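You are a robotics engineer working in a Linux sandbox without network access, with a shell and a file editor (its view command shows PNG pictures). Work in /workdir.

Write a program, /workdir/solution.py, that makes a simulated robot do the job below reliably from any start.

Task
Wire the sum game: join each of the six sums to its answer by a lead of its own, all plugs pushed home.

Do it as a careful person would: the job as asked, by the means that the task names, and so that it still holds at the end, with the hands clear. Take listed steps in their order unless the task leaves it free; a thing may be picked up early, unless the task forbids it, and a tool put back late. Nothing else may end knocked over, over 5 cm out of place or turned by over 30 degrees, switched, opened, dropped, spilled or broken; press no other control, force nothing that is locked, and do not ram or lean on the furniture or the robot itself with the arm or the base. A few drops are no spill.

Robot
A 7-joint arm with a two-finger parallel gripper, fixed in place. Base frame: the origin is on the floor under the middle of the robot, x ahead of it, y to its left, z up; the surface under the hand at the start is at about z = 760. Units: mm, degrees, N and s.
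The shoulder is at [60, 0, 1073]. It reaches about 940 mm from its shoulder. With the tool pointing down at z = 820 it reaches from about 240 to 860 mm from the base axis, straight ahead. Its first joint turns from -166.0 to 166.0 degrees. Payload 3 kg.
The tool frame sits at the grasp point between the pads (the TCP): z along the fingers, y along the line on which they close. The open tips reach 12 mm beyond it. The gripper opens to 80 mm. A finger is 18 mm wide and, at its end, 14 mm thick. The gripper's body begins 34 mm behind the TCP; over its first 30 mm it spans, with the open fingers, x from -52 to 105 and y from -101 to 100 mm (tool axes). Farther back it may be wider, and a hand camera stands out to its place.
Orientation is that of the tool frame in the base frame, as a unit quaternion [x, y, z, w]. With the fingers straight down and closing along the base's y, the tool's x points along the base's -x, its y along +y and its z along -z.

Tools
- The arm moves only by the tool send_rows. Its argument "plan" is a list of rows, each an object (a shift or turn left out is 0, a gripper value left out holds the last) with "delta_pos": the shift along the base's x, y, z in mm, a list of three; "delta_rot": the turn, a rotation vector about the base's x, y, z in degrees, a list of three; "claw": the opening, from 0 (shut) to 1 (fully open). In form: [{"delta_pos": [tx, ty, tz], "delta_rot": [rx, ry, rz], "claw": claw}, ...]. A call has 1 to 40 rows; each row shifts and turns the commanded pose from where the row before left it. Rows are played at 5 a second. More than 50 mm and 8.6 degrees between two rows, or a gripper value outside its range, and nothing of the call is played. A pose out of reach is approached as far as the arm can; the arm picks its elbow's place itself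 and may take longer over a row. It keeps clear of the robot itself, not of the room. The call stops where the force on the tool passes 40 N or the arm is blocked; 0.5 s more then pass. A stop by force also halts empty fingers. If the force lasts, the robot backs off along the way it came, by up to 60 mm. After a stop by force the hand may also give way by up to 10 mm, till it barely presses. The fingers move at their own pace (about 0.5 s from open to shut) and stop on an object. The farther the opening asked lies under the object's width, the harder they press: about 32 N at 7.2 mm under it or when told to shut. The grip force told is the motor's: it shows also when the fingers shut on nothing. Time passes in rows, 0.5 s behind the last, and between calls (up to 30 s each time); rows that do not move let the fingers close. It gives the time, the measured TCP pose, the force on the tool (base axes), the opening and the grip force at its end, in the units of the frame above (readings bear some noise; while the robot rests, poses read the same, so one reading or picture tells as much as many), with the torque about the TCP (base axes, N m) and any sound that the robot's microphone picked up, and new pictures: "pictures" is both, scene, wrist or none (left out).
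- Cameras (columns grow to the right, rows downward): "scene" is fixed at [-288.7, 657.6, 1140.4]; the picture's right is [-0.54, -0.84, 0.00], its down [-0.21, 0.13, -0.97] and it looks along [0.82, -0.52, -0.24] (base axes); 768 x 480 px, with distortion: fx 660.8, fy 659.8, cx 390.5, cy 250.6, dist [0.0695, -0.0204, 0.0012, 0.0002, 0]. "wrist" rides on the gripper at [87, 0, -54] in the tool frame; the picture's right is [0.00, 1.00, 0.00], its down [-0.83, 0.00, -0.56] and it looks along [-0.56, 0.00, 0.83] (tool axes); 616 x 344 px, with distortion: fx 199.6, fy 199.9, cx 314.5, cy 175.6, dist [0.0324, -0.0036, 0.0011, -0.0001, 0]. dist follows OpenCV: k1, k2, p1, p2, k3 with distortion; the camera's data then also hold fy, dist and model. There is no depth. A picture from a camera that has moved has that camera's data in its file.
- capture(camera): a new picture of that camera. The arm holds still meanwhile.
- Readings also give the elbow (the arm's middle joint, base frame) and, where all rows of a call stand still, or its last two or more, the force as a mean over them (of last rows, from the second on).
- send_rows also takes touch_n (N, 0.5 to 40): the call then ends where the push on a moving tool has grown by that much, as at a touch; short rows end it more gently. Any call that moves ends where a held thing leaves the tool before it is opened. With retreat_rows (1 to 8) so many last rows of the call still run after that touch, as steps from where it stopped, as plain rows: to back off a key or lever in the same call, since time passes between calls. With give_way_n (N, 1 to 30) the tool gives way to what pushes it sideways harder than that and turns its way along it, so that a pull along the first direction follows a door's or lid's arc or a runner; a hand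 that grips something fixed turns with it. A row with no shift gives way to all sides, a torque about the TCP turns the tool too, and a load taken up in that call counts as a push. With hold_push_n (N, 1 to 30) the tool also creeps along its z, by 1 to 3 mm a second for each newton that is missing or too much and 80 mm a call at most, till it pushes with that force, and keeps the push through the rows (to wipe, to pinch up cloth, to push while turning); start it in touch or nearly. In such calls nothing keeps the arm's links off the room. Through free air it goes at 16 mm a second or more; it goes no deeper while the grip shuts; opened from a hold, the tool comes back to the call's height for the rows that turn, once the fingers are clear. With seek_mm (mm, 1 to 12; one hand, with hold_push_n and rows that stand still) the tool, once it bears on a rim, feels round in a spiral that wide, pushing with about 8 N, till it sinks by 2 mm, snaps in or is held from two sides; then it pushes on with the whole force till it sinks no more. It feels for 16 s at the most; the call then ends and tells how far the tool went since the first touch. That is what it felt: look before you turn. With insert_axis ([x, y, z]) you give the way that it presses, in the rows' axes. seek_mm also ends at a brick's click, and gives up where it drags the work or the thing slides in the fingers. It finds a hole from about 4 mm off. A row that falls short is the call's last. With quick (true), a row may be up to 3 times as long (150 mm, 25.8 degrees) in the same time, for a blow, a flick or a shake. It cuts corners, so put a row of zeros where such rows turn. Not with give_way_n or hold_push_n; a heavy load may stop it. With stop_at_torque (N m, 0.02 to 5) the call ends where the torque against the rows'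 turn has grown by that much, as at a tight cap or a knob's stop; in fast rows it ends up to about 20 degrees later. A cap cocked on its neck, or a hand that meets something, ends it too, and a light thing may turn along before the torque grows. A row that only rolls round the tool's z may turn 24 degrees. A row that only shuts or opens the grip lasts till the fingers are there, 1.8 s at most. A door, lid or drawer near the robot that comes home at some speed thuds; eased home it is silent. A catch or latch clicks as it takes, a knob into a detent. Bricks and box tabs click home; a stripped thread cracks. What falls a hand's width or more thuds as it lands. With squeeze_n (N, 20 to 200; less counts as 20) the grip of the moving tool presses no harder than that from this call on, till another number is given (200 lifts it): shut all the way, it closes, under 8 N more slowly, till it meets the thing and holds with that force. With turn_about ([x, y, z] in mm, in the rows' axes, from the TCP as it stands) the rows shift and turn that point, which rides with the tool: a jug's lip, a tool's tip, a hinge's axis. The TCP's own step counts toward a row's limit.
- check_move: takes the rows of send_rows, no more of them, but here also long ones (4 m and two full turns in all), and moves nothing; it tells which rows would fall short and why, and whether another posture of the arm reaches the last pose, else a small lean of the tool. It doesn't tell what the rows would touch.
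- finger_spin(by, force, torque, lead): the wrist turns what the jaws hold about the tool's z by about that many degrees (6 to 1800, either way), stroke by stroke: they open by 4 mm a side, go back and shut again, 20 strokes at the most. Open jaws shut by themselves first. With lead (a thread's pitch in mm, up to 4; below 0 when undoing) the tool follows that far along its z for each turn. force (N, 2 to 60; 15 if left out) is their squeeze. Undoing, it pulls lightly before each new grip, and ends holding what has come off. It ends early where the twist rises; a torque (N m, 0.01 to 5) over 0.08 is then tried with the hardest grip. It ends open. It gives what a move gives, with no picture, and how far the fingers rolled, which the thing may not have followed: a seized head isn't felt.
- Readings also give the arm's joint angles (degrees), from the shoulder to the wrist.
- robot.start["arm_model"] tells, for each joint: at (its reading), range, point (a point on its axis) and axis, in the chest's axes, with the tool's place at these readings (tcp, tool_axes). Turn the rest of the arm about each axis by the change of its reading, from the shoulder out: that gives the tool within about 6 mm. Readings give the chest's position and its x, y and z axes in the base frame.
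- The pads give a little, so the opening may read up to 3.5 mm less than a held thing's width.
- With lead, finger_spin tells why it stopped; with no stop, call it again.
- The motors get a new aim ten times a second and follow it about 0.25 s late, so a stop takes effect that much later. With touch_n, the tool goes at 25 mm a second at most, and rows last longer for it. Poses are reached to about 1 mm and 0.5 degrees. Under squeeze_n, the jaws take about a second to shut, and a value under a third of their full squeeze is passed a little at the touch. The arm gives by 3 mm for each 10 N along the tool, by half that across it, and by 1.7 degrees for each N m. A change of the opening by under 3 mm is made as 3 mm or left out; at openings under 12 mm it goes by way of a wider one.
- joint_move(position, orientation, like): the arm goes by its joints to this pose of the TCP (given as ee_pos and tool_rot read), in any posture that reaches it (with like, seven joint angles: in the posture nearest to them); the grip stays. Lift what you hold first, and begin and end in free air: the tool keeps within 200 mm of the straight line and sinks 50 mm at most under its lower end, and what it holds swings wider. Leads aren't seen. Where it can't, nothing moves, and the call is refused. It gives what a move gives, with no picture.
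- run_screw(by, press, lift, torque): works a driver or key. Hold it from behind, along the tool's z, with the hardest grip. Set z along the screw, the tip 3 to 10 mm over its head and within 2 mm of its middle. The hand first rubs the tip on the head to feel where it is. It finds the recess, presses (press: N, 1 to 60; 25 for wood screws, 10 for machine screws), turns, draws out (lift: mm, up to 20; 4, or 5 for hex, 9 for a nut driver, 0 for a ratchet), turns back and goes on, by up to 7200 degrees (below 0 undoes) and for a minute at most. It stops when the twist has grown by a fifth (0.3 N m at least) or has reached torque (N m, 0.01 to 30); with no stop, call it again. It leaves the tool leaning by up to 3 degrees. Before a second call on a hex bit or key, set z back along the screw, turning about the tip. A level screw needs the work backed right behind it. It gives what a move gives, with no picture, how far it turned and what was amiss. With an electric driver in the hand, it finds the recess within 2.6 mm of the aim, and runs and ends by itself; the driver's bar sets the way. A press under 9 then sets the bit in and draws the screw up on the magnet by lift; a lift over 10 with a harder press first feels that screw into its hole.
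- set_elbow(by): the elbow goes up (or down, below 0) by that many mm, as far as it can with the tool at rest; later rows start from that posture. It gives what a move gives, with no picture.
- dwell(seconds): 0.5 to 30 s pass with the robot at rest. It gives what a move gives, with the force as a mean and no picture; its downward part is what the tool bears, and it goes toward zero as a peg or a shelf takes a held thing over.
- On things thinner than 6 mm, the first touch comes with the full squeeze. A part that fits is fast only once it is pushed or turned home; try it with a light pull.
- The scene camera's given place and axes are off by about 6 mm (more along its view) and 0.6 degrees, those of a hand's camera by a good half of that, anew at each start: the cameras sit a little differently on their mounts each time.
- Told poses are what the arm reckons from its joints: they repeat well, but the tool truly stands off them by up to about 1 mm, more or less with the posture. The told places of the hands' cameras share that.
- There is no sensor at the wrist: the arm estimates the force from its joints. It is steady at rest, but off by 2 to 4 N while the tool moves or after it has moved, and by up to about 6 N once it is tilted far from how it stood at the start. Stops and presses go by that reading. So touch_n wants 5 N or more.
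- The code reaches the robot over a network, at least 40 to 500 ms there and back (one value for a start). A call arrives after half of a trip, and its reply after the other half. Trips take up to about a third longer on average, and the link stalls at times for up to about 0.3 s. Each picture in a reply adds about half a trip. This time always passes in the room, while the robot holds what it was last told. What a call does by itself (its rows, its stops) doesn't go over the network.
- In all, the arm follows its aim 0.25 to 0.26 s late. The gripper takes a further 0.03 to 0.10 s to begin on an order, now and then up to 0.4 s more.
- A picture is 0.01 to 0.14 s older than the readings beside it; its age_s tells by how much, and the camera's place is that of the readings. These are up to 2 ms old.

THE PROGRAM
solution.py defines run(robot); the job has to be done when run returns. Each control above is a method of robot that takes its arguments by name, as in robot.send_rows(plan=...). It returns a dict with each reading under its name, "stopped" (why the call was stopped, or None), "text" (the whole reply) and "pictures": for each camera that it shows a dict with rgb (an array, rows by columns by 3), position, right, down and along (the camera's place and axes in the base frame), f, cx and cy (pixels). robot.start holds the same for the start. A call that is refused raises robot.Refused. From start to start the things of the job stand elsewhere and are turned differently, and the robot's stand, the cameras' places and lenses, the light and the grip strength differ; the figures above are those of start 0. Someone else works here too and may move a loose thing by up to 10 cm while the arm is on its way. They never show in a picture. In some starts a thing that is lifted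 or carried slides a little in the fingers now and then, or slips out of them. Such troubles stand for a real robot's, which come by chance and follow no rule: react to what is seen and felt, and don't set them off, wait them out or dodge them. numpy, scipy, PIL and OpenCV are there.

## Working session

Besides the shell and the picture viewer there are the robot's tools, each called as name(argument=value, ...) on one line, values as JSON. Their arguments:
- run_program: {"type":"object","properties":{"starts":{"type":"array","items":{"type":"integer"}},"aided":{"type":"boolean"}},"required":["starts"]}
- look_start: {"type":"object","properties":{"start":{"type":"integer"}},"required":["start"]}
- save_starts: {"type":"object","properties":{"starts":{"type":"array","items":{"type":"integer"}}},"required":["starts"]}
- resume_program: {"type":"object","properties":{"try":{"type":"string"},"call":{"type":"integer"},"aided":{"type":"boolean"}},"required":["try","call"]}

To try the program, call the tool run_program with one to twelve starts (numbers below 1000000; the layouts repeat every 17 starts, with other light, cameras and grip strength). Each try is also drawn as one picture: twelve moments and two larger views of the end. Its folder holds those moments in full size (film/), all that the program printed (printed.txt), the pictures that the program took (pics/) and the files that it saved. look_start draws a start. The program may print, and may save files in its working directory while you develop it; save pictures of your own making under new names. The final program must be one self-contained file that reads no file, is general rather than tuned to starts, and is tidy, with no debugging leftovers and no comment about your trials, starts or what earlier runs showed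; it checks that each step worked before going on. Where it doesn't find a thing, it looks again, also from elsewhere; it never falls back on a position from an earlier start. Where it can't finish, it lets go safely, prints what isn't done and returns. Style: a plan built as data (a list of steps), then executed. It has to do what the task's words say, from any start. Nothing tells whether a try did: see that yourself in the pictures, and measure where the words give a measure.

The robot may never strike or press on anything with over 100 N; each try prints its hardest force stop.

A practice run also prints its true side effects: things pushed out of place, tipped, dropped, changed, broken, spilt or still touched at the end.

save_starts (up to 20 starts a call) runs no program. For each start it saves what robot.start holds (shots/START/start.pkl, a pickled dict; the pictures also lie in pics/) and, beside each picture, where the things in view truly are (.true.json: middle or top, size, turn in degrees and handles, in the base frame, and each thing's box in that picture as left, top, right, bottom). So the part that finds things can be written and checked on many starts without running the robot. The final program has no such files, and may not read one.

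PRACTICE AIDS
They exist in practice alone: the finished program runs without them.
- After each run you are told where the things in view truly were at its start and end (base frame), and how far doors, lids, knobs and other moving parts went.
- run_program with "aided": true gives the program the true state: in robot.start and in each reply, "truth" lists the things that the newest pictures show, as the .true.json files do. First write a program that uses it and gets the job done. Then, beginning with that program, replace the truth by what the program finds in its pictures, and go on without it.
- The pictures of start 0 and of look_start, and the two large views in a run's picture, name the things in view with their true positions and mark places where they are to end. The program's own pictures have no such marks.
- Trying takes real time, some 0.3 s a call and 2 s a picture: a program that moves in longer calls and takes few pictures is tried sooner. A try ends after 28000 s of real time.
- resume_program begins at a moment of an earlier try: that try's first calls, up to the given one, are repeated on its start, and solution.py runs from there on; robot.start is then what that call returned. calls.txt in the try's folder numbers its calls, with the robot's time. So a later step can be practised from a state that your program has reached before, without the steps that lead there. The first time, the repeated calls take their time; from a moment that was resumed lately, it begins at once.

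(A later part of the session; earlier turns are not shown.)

View /workdir/v/w0.png

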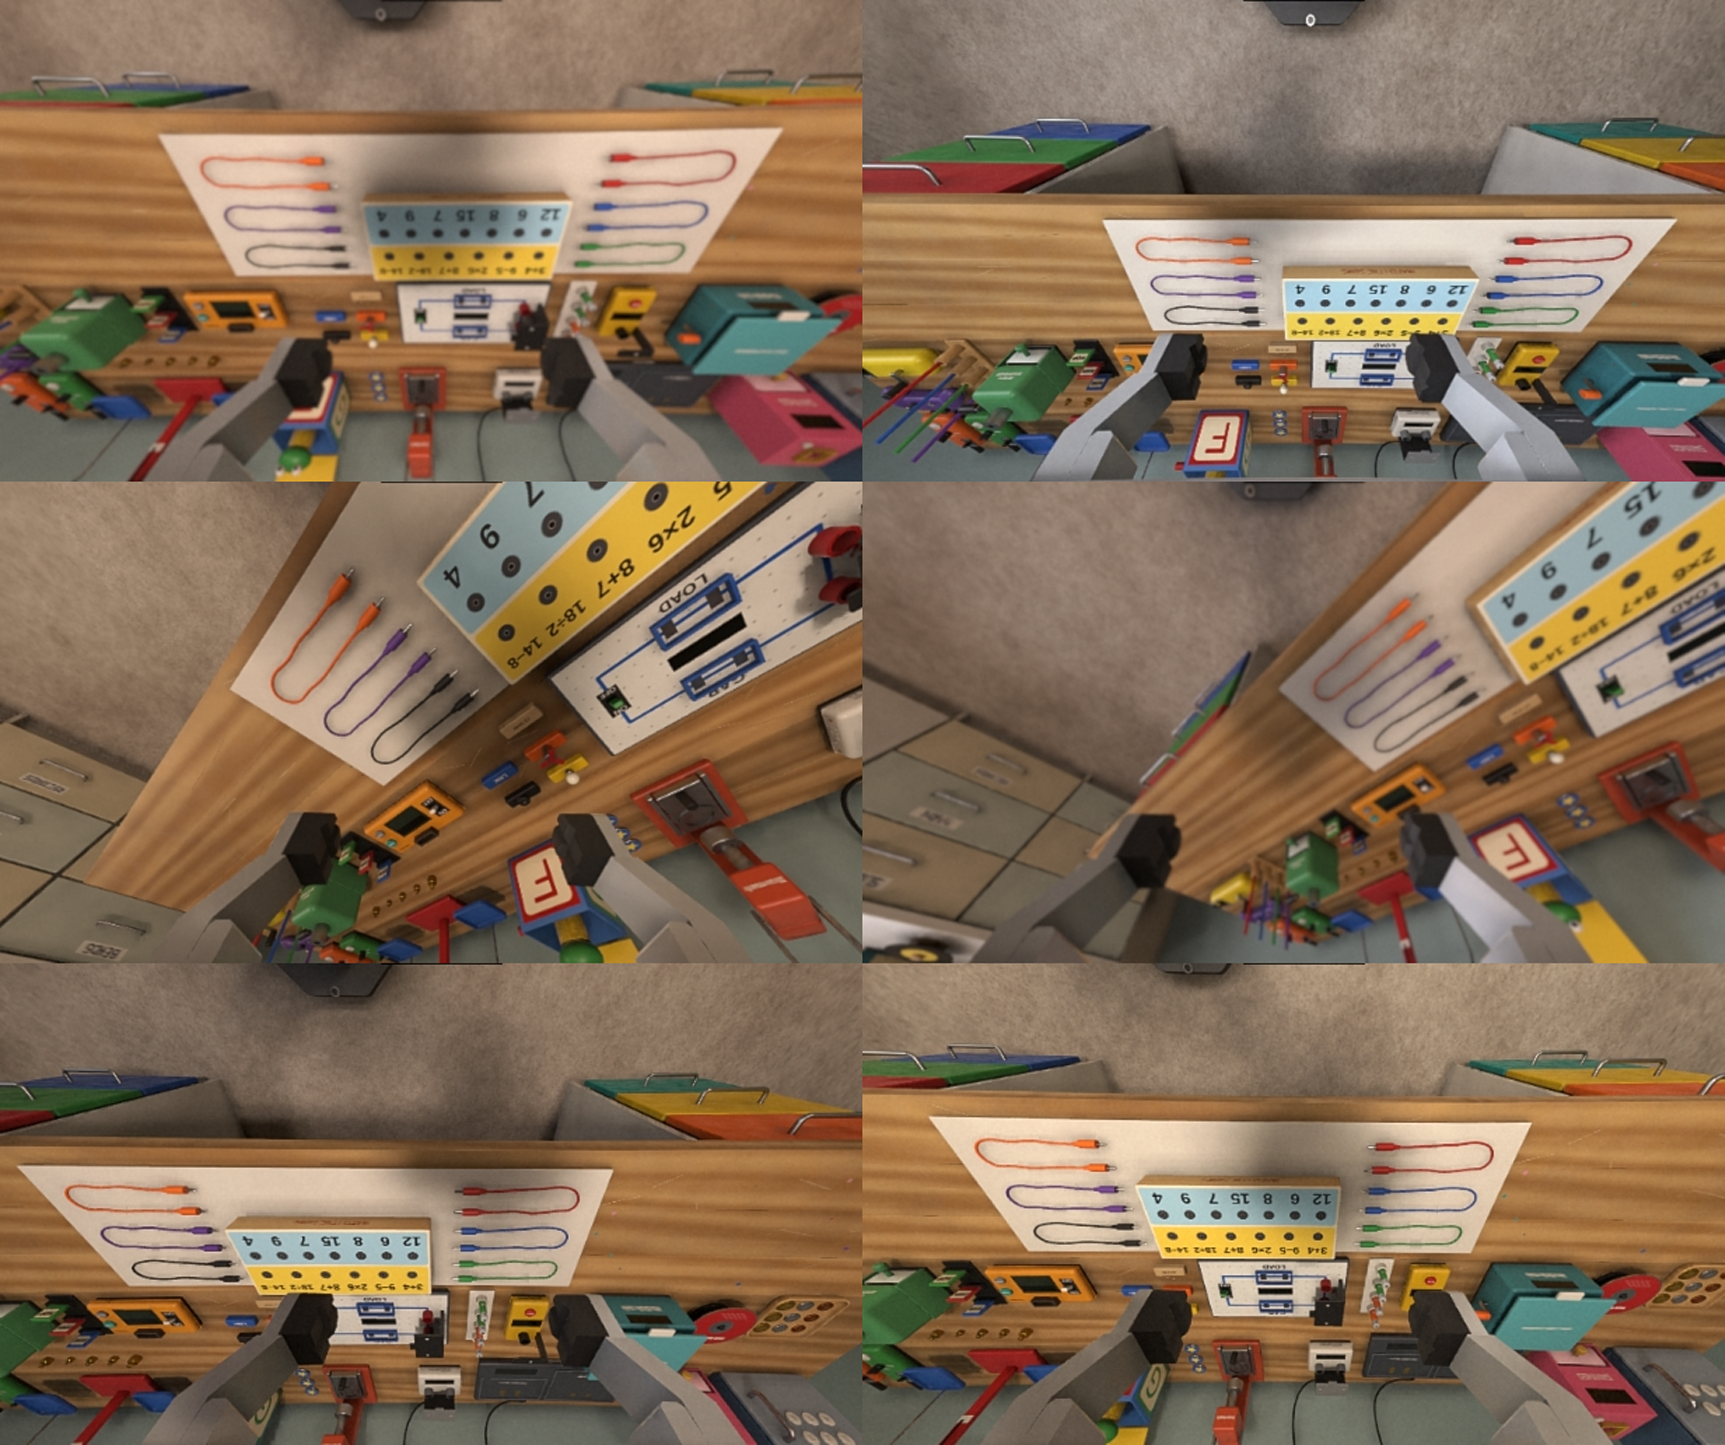

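View /workdir/v/s0.png

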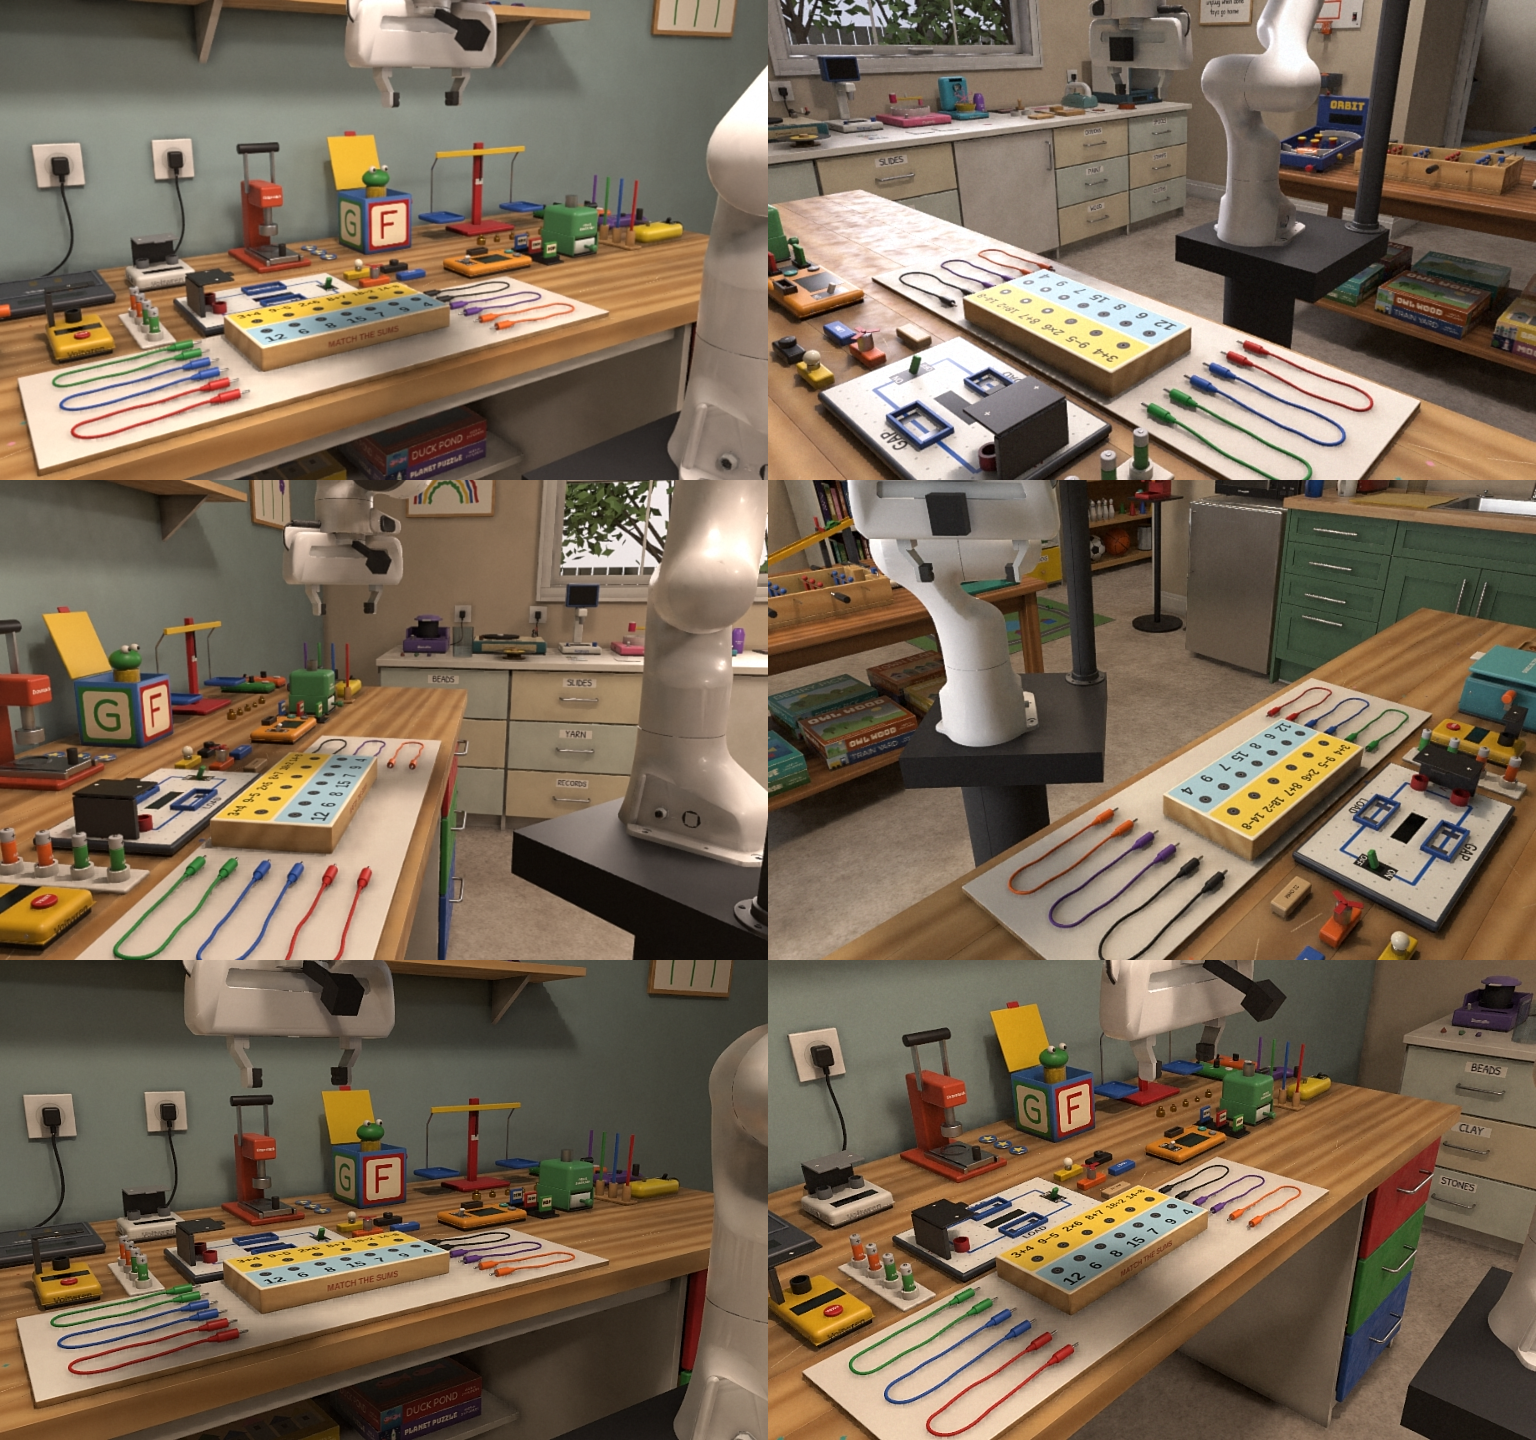

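View /workdir/v/w1.png

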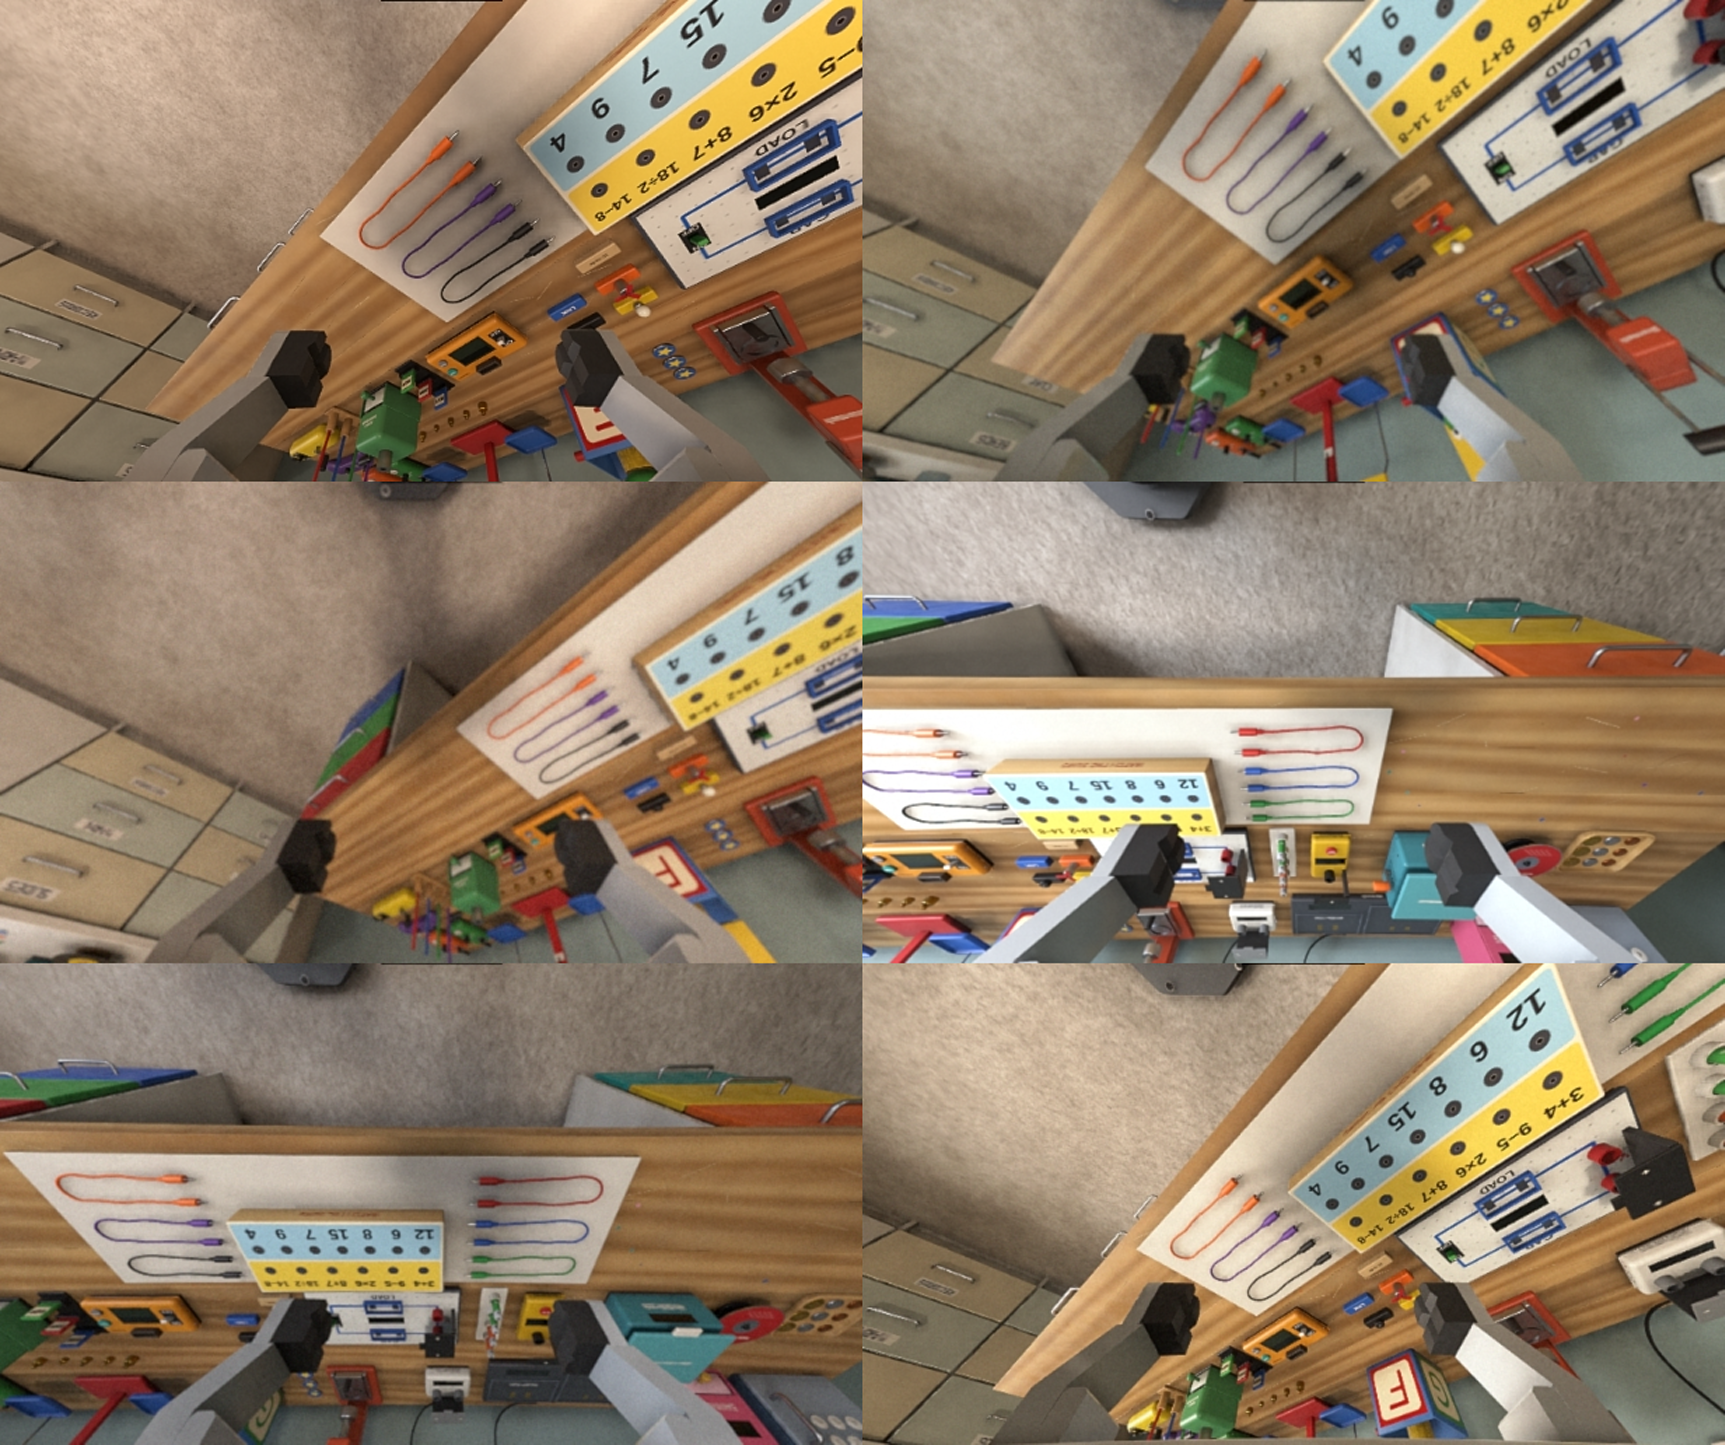

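View /workdir/v/w2.png

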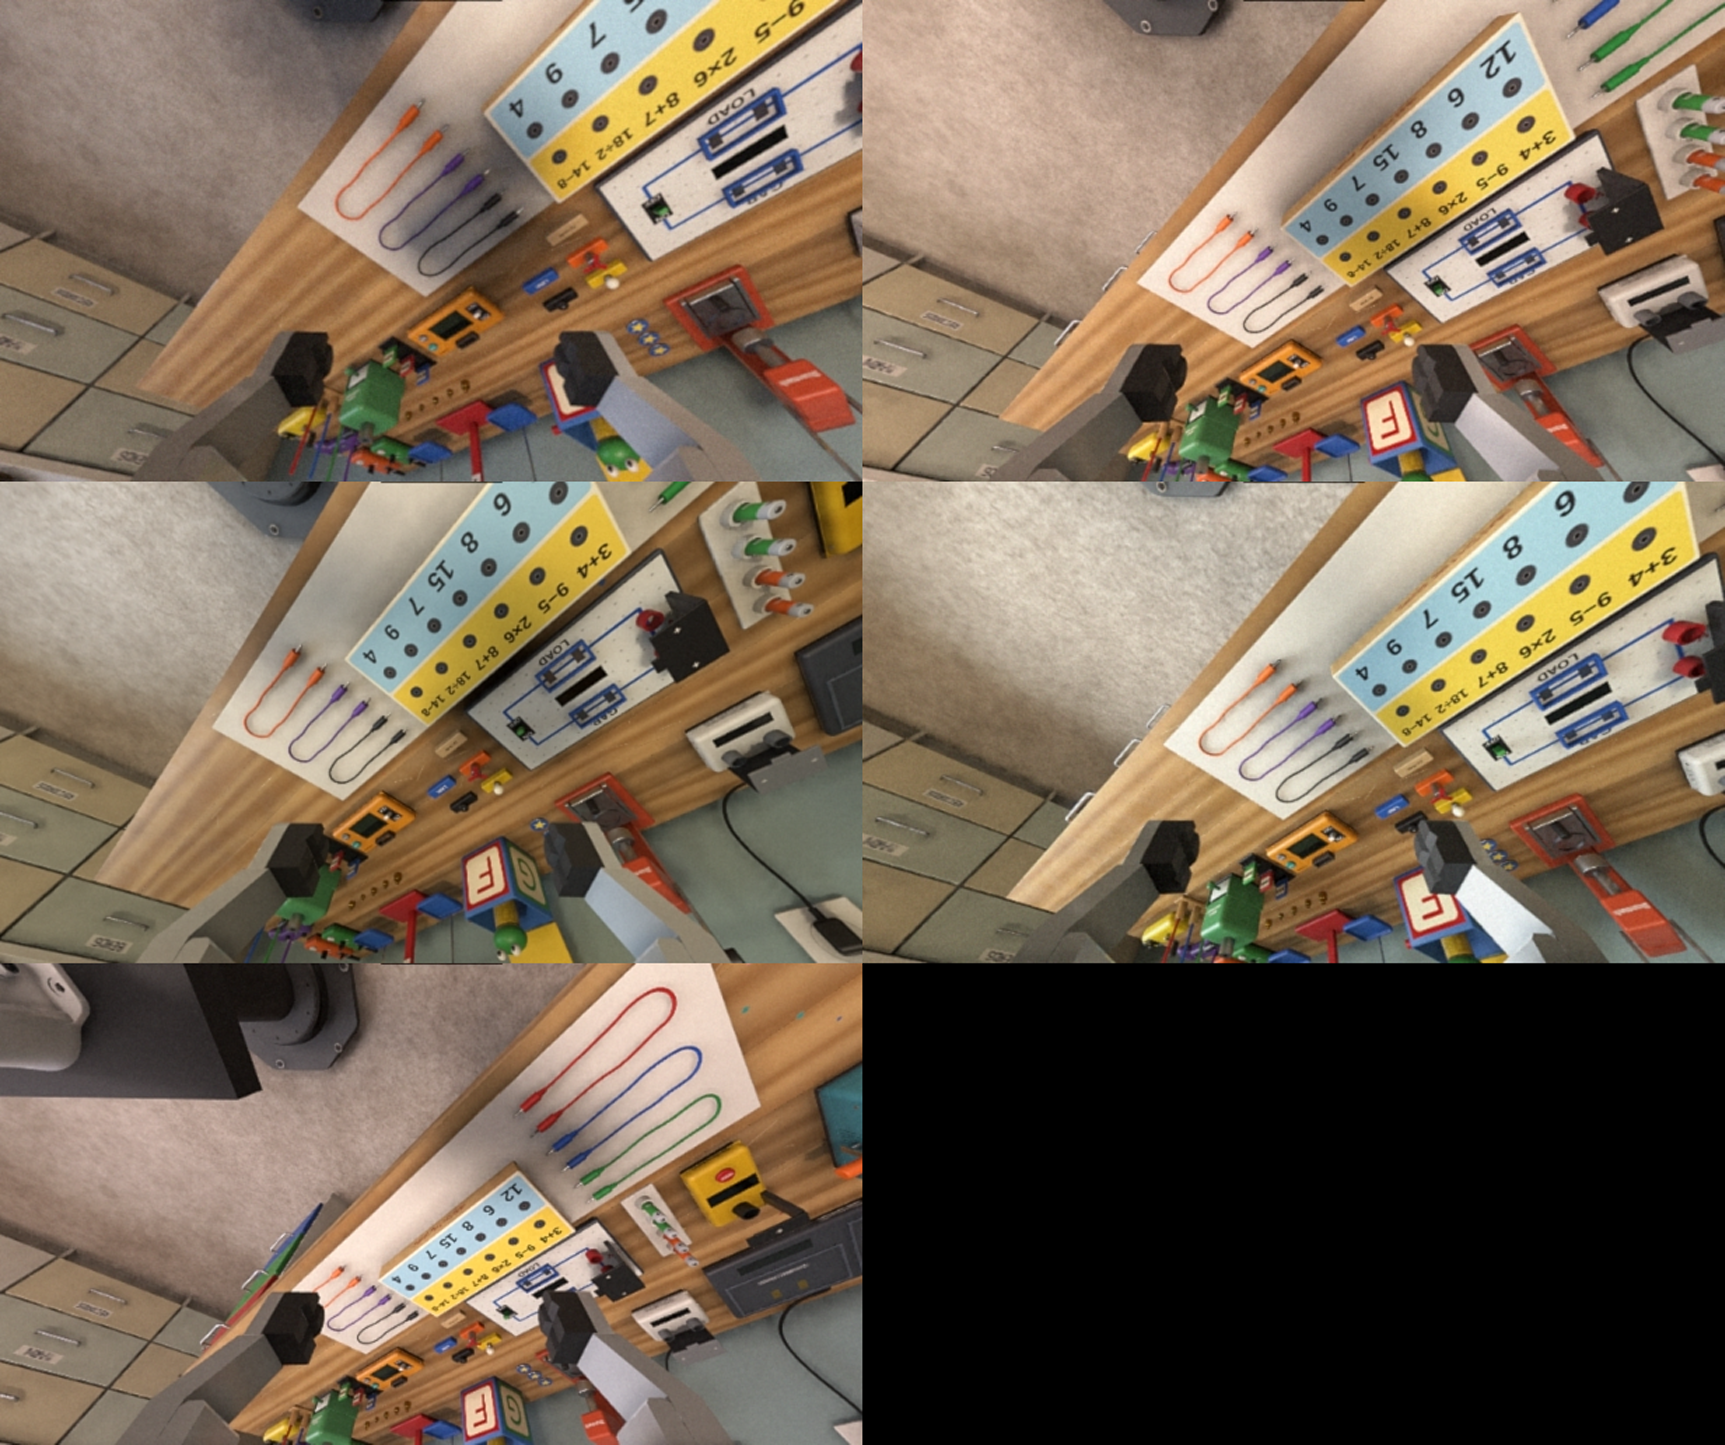

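View /workdir/v/s1.png

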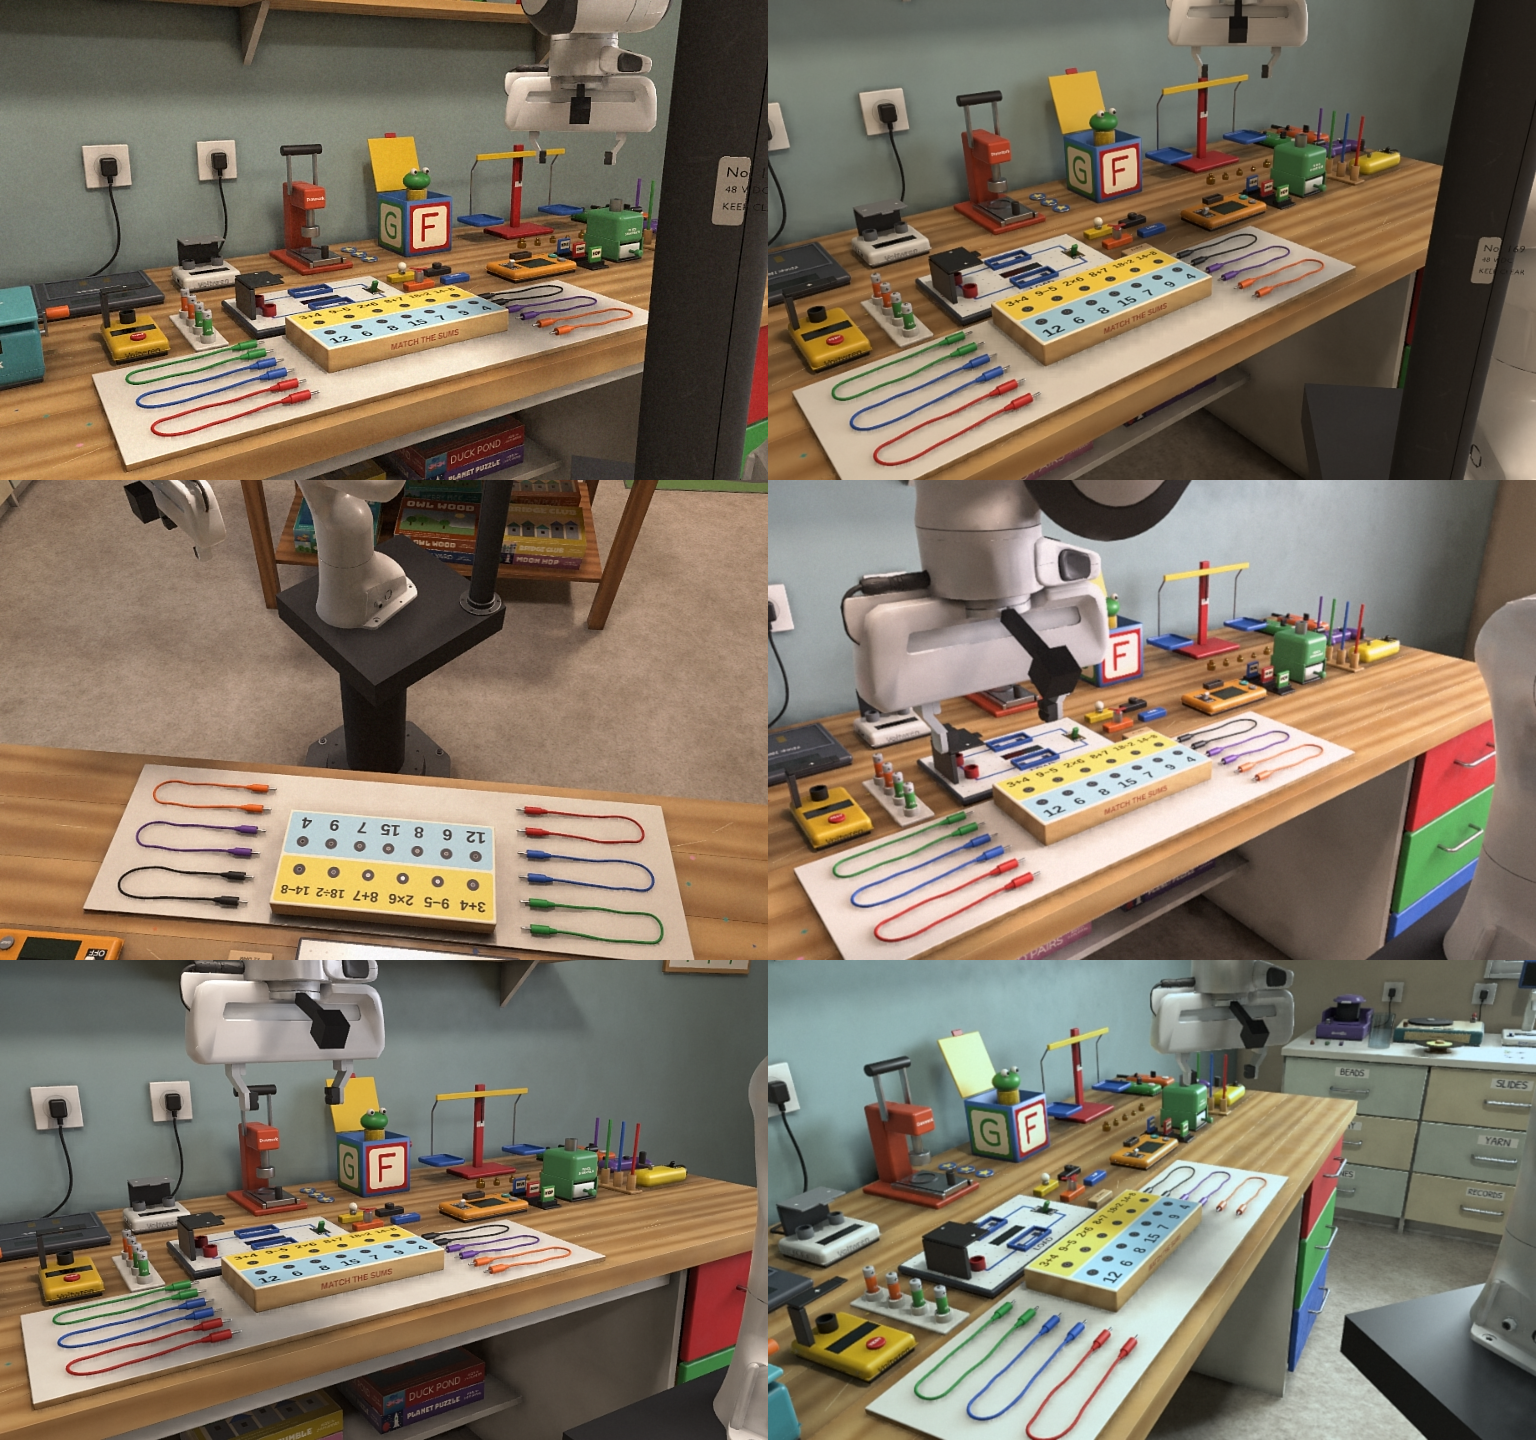

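```bash
mkdir -p /workdir/dev; cd /workdir; cat > dev/lib0.py <<'EOF'
import numpy as np, cv2, pickle
from scipy.spatial.transform import Rotation as Rot
np.set_printoptions(precision=2, suppress=True, linewidth=150)
UP=np.array([0,0,1.])
def unit(v): v=np.asarray(v,float); return v/np.linalg.norm(v)
def frame(cam_dir, tilt):
    """tool x toward cam_dir (horizontal); tilt>0 lifts the camera side (tool z leans toward cam_dir)"""
    h=unit([cam_dir[0],cam_dir[1],0]); t=np.radians(tilt)
    z=-UP*np.cos(t)+h*np.sin(t); x=h*np.cos(t)+UP*np.sin(t)
    return np.column_stack([x,np.cross(z,x),z])
class Arm:
    def __init__(s,robot):
        s.r=robot; s.last=robot.start; s.n=0; s.log=[]
    @property
    def p(s): return np.array(s.last['ee_pos'],float)
    @property
    def R(s): return Rot.from_quat(s.last['tool_rot']).as_matrix()
    def rows(s,p0,R0,p,R,step=40,turn=8):
        d=np.asarray(p,float)-p0; w=np.degrees(Rot.from_matrix(R@R0.T).as_rotvec())
        n=int(max(1,np.ceil(np.linalg.norm(d)/step),np.ceil(np.linalg.norm(w)/turn)))
        return [dict(delta_pos=(d/n).tolist(),delta_rot=(w/n).tolist()) for _ in range(n)]
    def send(s,plan,tag='',**k):
        for i in range(0,len(plan),40):
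            s.last=s.r.send_rows(plan=plan[i:i+40],**k)
            if s.last['stopped']: break
        L=s.last
        print(tag,'t',L['time_s'],'p',L['ee_pos'],'F',L['contact_force'],'T',L['torque'],'w',L['grip_width'],L['grip_force'],'q',L['joint angles'],'STOP' if L['stopped'] else '',L['stopped'] or '', L.get('sound',''))
        return L
    def go(s,p=None,R=None,claw=None,step=40,tag='',**k):
        p=s.p if p is None else p; R=s.R if R is None else R
        plan=s.rows(s.p,s.R,p,R,step)
        if claw is not None: plan[0]['claw']=claw
        return s.send(plan,tag,**k)
    def grip(s,claw,tag='grip',**k): return s.send([dict(claw=claw),{},{}],tag,**k)
    def pic(s,name,cam='wrist'):
        r=s.r.capture(camera=cam); c=r['pictures'][cam]
        pickle.dump(dict(cam=c,p=s.p,R=s.R,w=s.last['grip_width'],truth=r.get('truth')),open(f'{name}.pkl','wb'))
        cv2.imwrite(f'{name}.png',c['rgb'][:,:,::-1]); return r
EOF
cat > dev/e1.py <<'EOF'
def run(robot):
    import os
    print(os.getcwd(), [a for a in dir(robot) if not a.startswith('_')])
    a=Arm(robot)
    R=frame([-1,0],0)
    print(a.go([570,215,930],R,tag='a')['text'])
    r=a.pic('p1'); print(r.keys(), r['text'])
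    a.go([640,215,900],frame([-1,0],30)); a.pic('p2')
    a.go([640,300,860],frame([-1,0],30)); a.pic('p3')
    a.go([640,130,860],frame([-1,0],30)); a.pic('p4')
    a.go([540,430,830],frame([-1,0],30),claw=0.15); a.pic('p5'); a.pic('s5','scene')
    a.go([470,215,850],frame([-1,0],0),claw=0); a.pic('p6'); a.pic('s6','scene')
    a.go([450,215,800],frame([-1,0],0))
    print(a.go([450,215,770],touch_n=6,step=2,tag='mat')['text'])
    a.go([450,215,860])
    a.go([570,190,835],frame([-1,0],0))
    print(a.go([570,190,800],touch_n=6,step=2,tag='box')['text'])
    a.go([570,190,900])
    print(robot.check_move(plan=[dict(delta_pos=[400,0,0])]))
    for t in (30,45,55,65):
        a.go([450,380,860],frame([0,1],t),tag='tilt')
        a.go([450,380,810])
        a.go([450,380,772],touch_n=6,step=2,tag=f'touch{t}'); a.pic(f's_t{t}','scene')
        a.go([450,380,860])
    a.go([450,215,950],frame([-1,0],0))
EOF
cat dev/lib0.py dev/e1.py > solution.py
```

```text
(no output)
```

run_program(starts=[0], aided=true)

```text
start 0: the program ran to its end; ended at 55 s after 42 calls; force stops 0; side effects: none; picture: runs/002_start0/film.png
truly, at the start (base frame, mm): red lead middle [454.0, 529.0, 772.0]; red plug middle [435.0, 430.0, 775.0], turned 105.0 degrees; red plug middle [473.0, 430.0, 775.0], turned 171.0 degrees; blue lead middle [529.0, 530.0, 772.0]; blue plug middle [511.0, 430.0, 775.0], turned 158.0 degrees; blue plug middle [549.0, 431.0, 775.0], turned 82.0 degrees; green lead middle [606.0, 530.0, 772.0]; green plug middle [587.0, 431.0, 775.0], turned 16.0 degrees; green plug middle [625.0, 431.0, 775.0], turned 168.0 degrees; orange lead middle [457.0, -100.0, 772.0]; orange plug middle [438.0, -1.0, 775.0], turned 146.0 degrees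; orange plug middle [475.0, -1.0, 775.0], turned 13.0 degrees; purple lead middle [533.0, -100.0, 772.0]; purple plug middle [514.0, -1.0, 775.0], turned 147.0 degrees; purple plug middle [551.0, 0.0, 775.0], turned 13.0 degrees; black lead middle [609.0, -99.0, 772.0]
truly, at the end (base frame, mm): red lead middle [454.0, 529.0, 772.0]; red plug middle [435.0, 430.0, 775.0], turned 105.0 degrees; red plug middle [473.0, 430.0, 775.0], turned 171.0 degrees; blue lead middle [529.0, 530.0, 772.0]; blue plug middle [511.0, 430.0, 775.0], turned 158.0 degrees; blue plug middle [549.0, 431.0, 775.0], turned 82.0 degrees; green lead middle [606.0, 530.0, 772.0]; green plug middle [587.0, 431.0, 775.0], turned 16.0 degrees; green plug middle [625.0, 431.0, 775.0], turned 168.0 degrees; orange lead middle [457.0, -100.0, 772.0]; orange plug middle [438.0, -1.0, 775.0], turned 146.0 degrees; orange plug middle [475.0, -1.0, 775.0], turned 13.0 degrees; purple lead middle [533.0, -100.0, 772.0]; purple plug middle [514.0, -1.0, 775.0], turned 147.0 degrees; purple plug middle [551.0, 0.0, 775.0], turned 13.0 degrees; black lead middle [609.0, -99.0, 772.0]
 much as was asked; the commanded pose now lies on the row's line, as far along as the tool got 
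 t 35.0 p [449.7, 379.8, 860.1] F [-0.9, -1.9, -2.0] T [0.11, -0.28, -0.13] w 0.0 25.6 q [27.7, 17.9, 17.3, 134.1, 65.1, 17.7, 72.4]   
tilt t 36.0 p [450.4, 380.6, 859.1] F [-0.8, -2.7, -0.6] T [0.02, -0.26, -0.27] w 0.0 25.0 q [17.9, 19.5, 23.1, 133.0, 93.2, 26.6, 41.3]   
 t 37.0 p [450.0, 379.7, 810.0] F [-0.1, -2.3, -0.2] T [-0.07, -0.3, -0.16] w 0.0 25.0 q [18.2, 27.4, 22.3, 129.7, 99.1, 25.6, 32.0]   
touch45 t 40.0 p [449.9, 379.5, 792.0] F [-0.4, -1.4, -0.7] T [-0.09, -0.47, -0.08] w 0.0 25.2 q [18.5, 30.3, 21.9, 128.3, 101.1, 25.3, 28.9] STOP stopped in row 12: the force on the tool changed by as much as was asked; the commanded pose now lies on the row's line, as far along as the tool got 
 t 41.1 p [450.2, 379.6, 859.3] F [-0.5, -2.5, -1.9] T [0.1, -0.35, -0.06] w 0.0 24.6 q [17.6, 19.4, 23.4, 133.2, 92.8, 26.6, 41.8]   
tilt t 42.3 p [449.8, 380.3, 861.1] F [-1.6, -0.8, -0.2] T [-0.19, -0.43, -0.15] w 0.0 24.9 q [13.7, 20.4, 23.4, 134.0, 102.5, 36.4, 29.9]   
 t 43.3 p [450.4, 379.9, 809.5] F [-1.5, -2.2, -0.5] T [-0.03, -0.44, -0.14] w 0.0 24.9 q [14.2, 28.8, 22.0, 130.7, 106.0, 36.4, 22.1]   
touch55 t 45.6 p [450.3, 380.4, 798.7] F [-0.4, -3.0, 0.2] T [0.01, -0.36, 0.01] w 0.0 25.1 q [14.5, 30.6, 21.7, 129.8, 106.9, 36.1, 20.5] STOP stopped in row 8: the force on the tool changed by as much as was asked; the commanded pose now lies on the row's line, as far along as the tool got 
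 t 46.8 p [449.6, 379.3, 859.7] F [-0.7, -2.1, -3.2] T [0.13, -0.38, -0.09] w 0.0 24.9 q [13.5, 20.5, 23.5, 134.1, 102.5, 36.3, 29.8]   
tilt t 47.8 p [450.0, 380.0, 859.9] F [-0.5, -3.2, -1.7] T [-0.07, -0.44, -0.05] w 0.0 25.1 q [9.9, 22.9, 23.1, 134.8, 107.2, 47.1, 21.8]   
 t 48.9 p [450.4, 380.2, 809.9] F [-1.0, -3.3, -1.7] T [-0.05, -0.44, -0.05] w 0.0 25.2 q [10.6, 31.3, 21.6, 131.4, 108.8, 47.2, 15.4]   
touch65 t 50.4 p [450.3, 379.9, 805.3] F [-0.2, -2.1, -1.0] T [-0.14, -0.41, -0.06] w 0.0 25.1 q [10.7, 31.9, 21.5, 131.1, 109.0, 47.1, 14.9] STOP stopped in row 5: the force on the tool changed by as much as was asked; the commanded pose now lies on the row's line, as far along as the tool got 
 t 51.6 p [449.8, 380.7, 860.3] F [-2.0, -2.0, -3.5] T [-0.05, -0.51, -0.06] w 0.0 24.7 q [9.8, 22.8, 23.4, 134.8, 107.3, 46.7, 21.9]   
 t 55.0 p [449.2, 215.2, 949.9] F [-1.5, 0.7, -1.0] T [-0.07, -0.27, 0.08] w 0.0 24.9 q [13.2, -6.7, 15.9, 146.0, 3.1, 40.8, 26.5]
```

```bash
cd /workdir/runs/002_start0; ls . pics film; head -c 5000 printed.txt; head -5 calls.txt
```

```text
.:
calls.txt
film
film.png
p1.pkl
p1.png
p2.pkl
p2.png
p3.pkl
p3.png
p4.pkl
p4.png
p5.pkl
p5.png
p6.pkl
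p6.png
pics
printed.txt
s5.pkl
s5.png
s6.pkl
s6.png
s_t30.pkl
s_t30.png
s_t45.pkl
s_t45.png
s_t55.pkl
s_t55.png
s_t65.pkl
s_t65.png
solution.py

film:
00_0s.png
01_6s.png
02_12s.png
03_15s.png
04_20s.png
05_26s.png
06_34s.png
07_40s.png
08_40s.png
09_46s.png
10_50s.png
11_55s.png

pics:
000_scene.json
000_scene.png
000_wrist.json
000_wrist.png
002_wrist.json
002_wrist.png
004_wrist.json
004_wrist.png
007_wrist.json
007_wrist.png
009_wrist.json
009_wrist.png
012_wrist.json
012_wrist.png
013_scene.json
013_scene.png
015_wrist.json
015_wrist.png
016_scene.json
016_scene.png
030_scene.json
030_scene.png
036_scene.json
036_scene.png
042_scene.json
042_scene.png
047_scene.json
047_scene.png
/workdir/runs/002_start0 ['Refused', 'start']
a t 2.0 p [569.7, 215.1, 930.1] F [-1.3, -0.4, 0.7] T [-0.12, -0.17, 0.06] w 79.9 0.2 q [21.3, 11.9, 1.6, 125.7, -0.5, 42.6, 23.0]   
time_s: 2.0
ee_pos: [569.7, 215.1, 930.1]
tool_rot: [-0.002, 1.0, -0.001, -0.002]
contact_force: [-1.3, -0.4, 0.7]
torque: [-0.12, -0.17, 0.06]
grip_width: 79.9
grip_force: 0.2
joint angles: [21.3, 11.9, 1.6, 125.7, -0.5, 42.6, 23.0]
elbow: [195.2, 54.8, 1365.0]
joints allow a turn about the tool's z of: [100.0, -240.0]
chest position: [-0.2, -0.1, 1073.0]
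chest axes: [[1.0, 0.0, 0.0001], [0.0, 1.0, 0.0], [-0.0001, 0.0, 1.0]]
dict_keys(['stopped', 'text', 'taken', 'truth', 'pictures']) taken
 t 3.7 p [640.7, 214.8, 899.6] F [-1.9, 2.0, -1.1] T [-0.48, -0.25, 0.06] w 79.9 0.0 q [15.5, 41.4, 2.6, 80.7, 7.1, 86.6, 15.8]   
 t 5.9 p [640.8, 299.6, 860.7] F [-1.0, 1.8, -0.6] T [-0.46, -0.16, 0.04] w 79.9 0.1 q [20.4, 50.6, 4.9, 70.8, 8.3, 85.9, 21.9]   
 t 8.4 p [638.9, 131.2, 859.2] F [-0.3, 1.7, -0.9] T [-0.43, -0.14, 0.01] w 79.9 0.0 q [10.6, 40.5, 0.5, 88.5, 5.2, 80.5, 9.0]   
 t 11.6 p [540.1, 429.9, 830.5] F [-1.1, 1.8, -0.6] T [-0.41, -0.22, 0.09] w 11.9 0.0 q [29.6, 49.3, 9.9, 79.3, 10.5, 76.4, 32.7]   
 t 14.7 p [469.7, 215.6, 849.6] F [-0.6, -0.9, -0.7] T [0.03, -0.1, 0.0] w 0.0 25.3 q [26.0, 10.3, 1.7, 144.5, -0.2, 25.3, 28.0]   
 t 16.1 p [449.7, 215.5, 800.0] F [-0.1, -0.7, -1.0] T [-0.06, -0.05, 0.06] w 0.0 24.9 q [27.4, 16.7, 1.2, 146.9, -1.9, 16.3, 30.2]   
mat t 19.2 p [450.3, 215.1, 781.6] F [0.3, -0.5, -0.2] T [-0.09, 0.02, -0.02] w 0.0 24.6 q [27.4, 20.0, 1.1, 146.2, -2.1, 13.8, 30.3] STOP stopped in row 12: the force on the tool changed by as much as was asked; the commanded pose now lies on the row's line, as far along as the tool got 
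time_s: 19.2
ee_pos: [450.3, 215.1, 781.6]
tool_rot: [-0.002, 1.0, -0.001, 0.001]
contact_force: [0.3, -0.5, -0.2]
torque: [-0.09, 0.02, -0.02]
grip_width: 0.0
grip_force: 24.6
joint angles: [27.4, 20.0, 1.1, 146.2, -2.1, 13.8, 30.3]
elbow: [224.1, 87.2, 1342.0]
joints allow a turn about the tool's z of: [140.0, -280.0]
chest position: [-0.1, -0.1, 1073.0]
chest axes: [[1.0, 0.0, 0.0], [0.0, 1.0, 0.0], [0.0, 0.0, 1.0]]
stopped in row 12: the force on the tool changed by as much as was asked; the commanded pose now lies on the row's line, as far along as the tool got
 t 20.2 p [449.6, 214.5, 860.5] F [-0.5, -0.3, -0.7] T [-0.08, -0.11, 0.04] w 0.0 24.7 q [26.8, 6.3, 2.0, 148.2, -0.9, 25.4, 29.5]   
 t 21.7 p [570.0, 190.2, 833.8] F [0.7, 1.2, -0.9] T [-0.17, 0.09, 0.0] w 0.0 25.2 q [20.7, 22.2, -0.2, 128.4, -0.1, 29.5, 20.4]   
box t 24.5 p [569.9, 190.6, 817.6] F [-0.1, 1.2, 1.2] T [-0.14, -0.03, -0.05] w 0.0 24.8 q [20.7, 24.4, -0.2, 128.1, -0.1, 27.5, 20.4] STOP stopped in row 11: the force on the tool changed by as much as was asked; the commanded pose now lies on the row's line, as far along as the tool got 
time_s: 24.5
ee_pos: [569.9, 190.6, 817.6]
tool_rot: [-0.002, 1.0, -0.001, 0.001]
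contact_force: [-0.1, 1.2, 1.2]
torque: [-0.14, -0.03, -0.05]
grip_width: 0.0
grip_force: 24.8
joint angles: [20.7, 24.4, -0.2, 128.1, -0.1, 27.5, 20.4]
elbow: [252.0, 71.9, 1327.0]
joints allow a turn about the tool's z of: [140.0, -270.0]
chest position: [-0.1, -0.1, 1073.0]
chest axes: [[1.0, 0.0, 0.0], [0.0, 1.0, 0.0], [0.0, 0.0, 1.0]]
stopped in row 11: the force on the tool changed by as much as was asked; the commanded pose now lies on the row's line, as far along as the tool got
 t 25.7 p [569.6, 190.2, 900.5] F [-0.9, -0.6, -1.6] T [0.06, -0.07, 0.05] w 0.0 24.8 q [20.3, 13.8, 0.1, 128.3, 0.3, 37.9, 20.0]   
{'stopped': None, 'text': 'would fall short: row 1 (row 1: the arm is stretched; short by 126.0 mm and 0.0 degrees; no clear posture reaches the last pose from here)', 'would fall short': 'row 1 (row 1: the arm is stretched; short by 126.0 mm and 0.0 degrees; no clear posture reaches the last pose from here)', 'truth': [{'name': 'red lead', 'centre': [454.0, 529.0, 772.0], 'corners': [[437.0, 590.0, 771.0], [435.0, 453.0, 775.0], [473.0, 453.0, 775.0], [467.0, 593.0, 771.0]], 'top_z': 775.0}, {'name': 'red plug', 'centre': [435.0, 430.0, 775.0], 'size': [12.0, 12.0, 49.0], 'yaw': 105.0, 'tilt': 90, 'foot_top_z': [769.0, 781.0]}, {'name': 'red plug', 'centre': [473.0, 430.0, 775.0], 'size': [12.0, 12.0, 49.0], 'yaw': 171.0, 'tilt': 90, 'foot_top_z': [769.0, 781.0]}, {'name': 'blue lead', 'centre': [529.0, 530.0, 772.0], 'corners': [[515.0, 594.0, 771.0], [511.0, 453.0, 775.0], [549.0, 453.0, 775.0], [544.0, 594.0, 771.0]], 'top_z': 775.0}, {'name': 'blue plug', 'centre': [511.0, 430.0, 775.0], 'size': [12.0, 12.0, 49.0], 'yaw': 158.0, 'tilt': 90, 'foot_top_z': [769.0, 781.0]}, {'name': 'blue plug', 'centre': [549.0, 431.0, 775.0], 'size': [12.0, 12.0, 49.0],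 'yaw': 82.0, 'tilt': 90, 'foot_top_z': [769.0, 781.0]}, {'name': 'green lead', 'centre': [606.0, 530.0, 772.0], 'corners': [[590.0, 596.0, 771.0], [587.0, 453.0, 775.0], [625.0, 454.0, 775.0], [619.0, 594.0, 771.0]], 'top_z': 771 2.0 s send_rows
2 2.1 s capture
3 3.7 s send_rows
4 3.8 s capture
5 5.9 s send_rows
```

```bash
cd /workdir/runs/002_start0; grep touch30 printed.txt; python3 -c "
import cv2,numpy as np
ims=[cv2.imread(f'p{i}.png') for i in range(1,7)]
g=np.vstack([np.hstack(ims[r*2:r*2+2]) for r in range(3)])
cv2.imwrite('/workdir/v/a.png',cv2.resize(g,None,fx=1.4,fy=1.4,interpolation=cv2.INTER_CUBIC))
ims=[cv2.imread(f'{i}.png') for i in ['s6','s_t30','s_t45','s_t65']]
g=np.vstack([np.hstack(ims[r*2:r*2+2]) for r in range(2)])
cv2.imwrite('/workdir/v/b.png',g)
"
```

```text
touch30 t 33.7 p [450.4, 380.7, 784.6] F [0.2, -0.8, 1.1] T [-0.2, -0.09, -0.08] w 0.0 25.5 q [25.0, 30.8, 21.0, 128.1, 76.8, 11.8, 57.0] STOP stopped in row 16: the force on the tool changed by as much as was asked; the commanded pose now lies on the row's line, as far along as the tool got 
```

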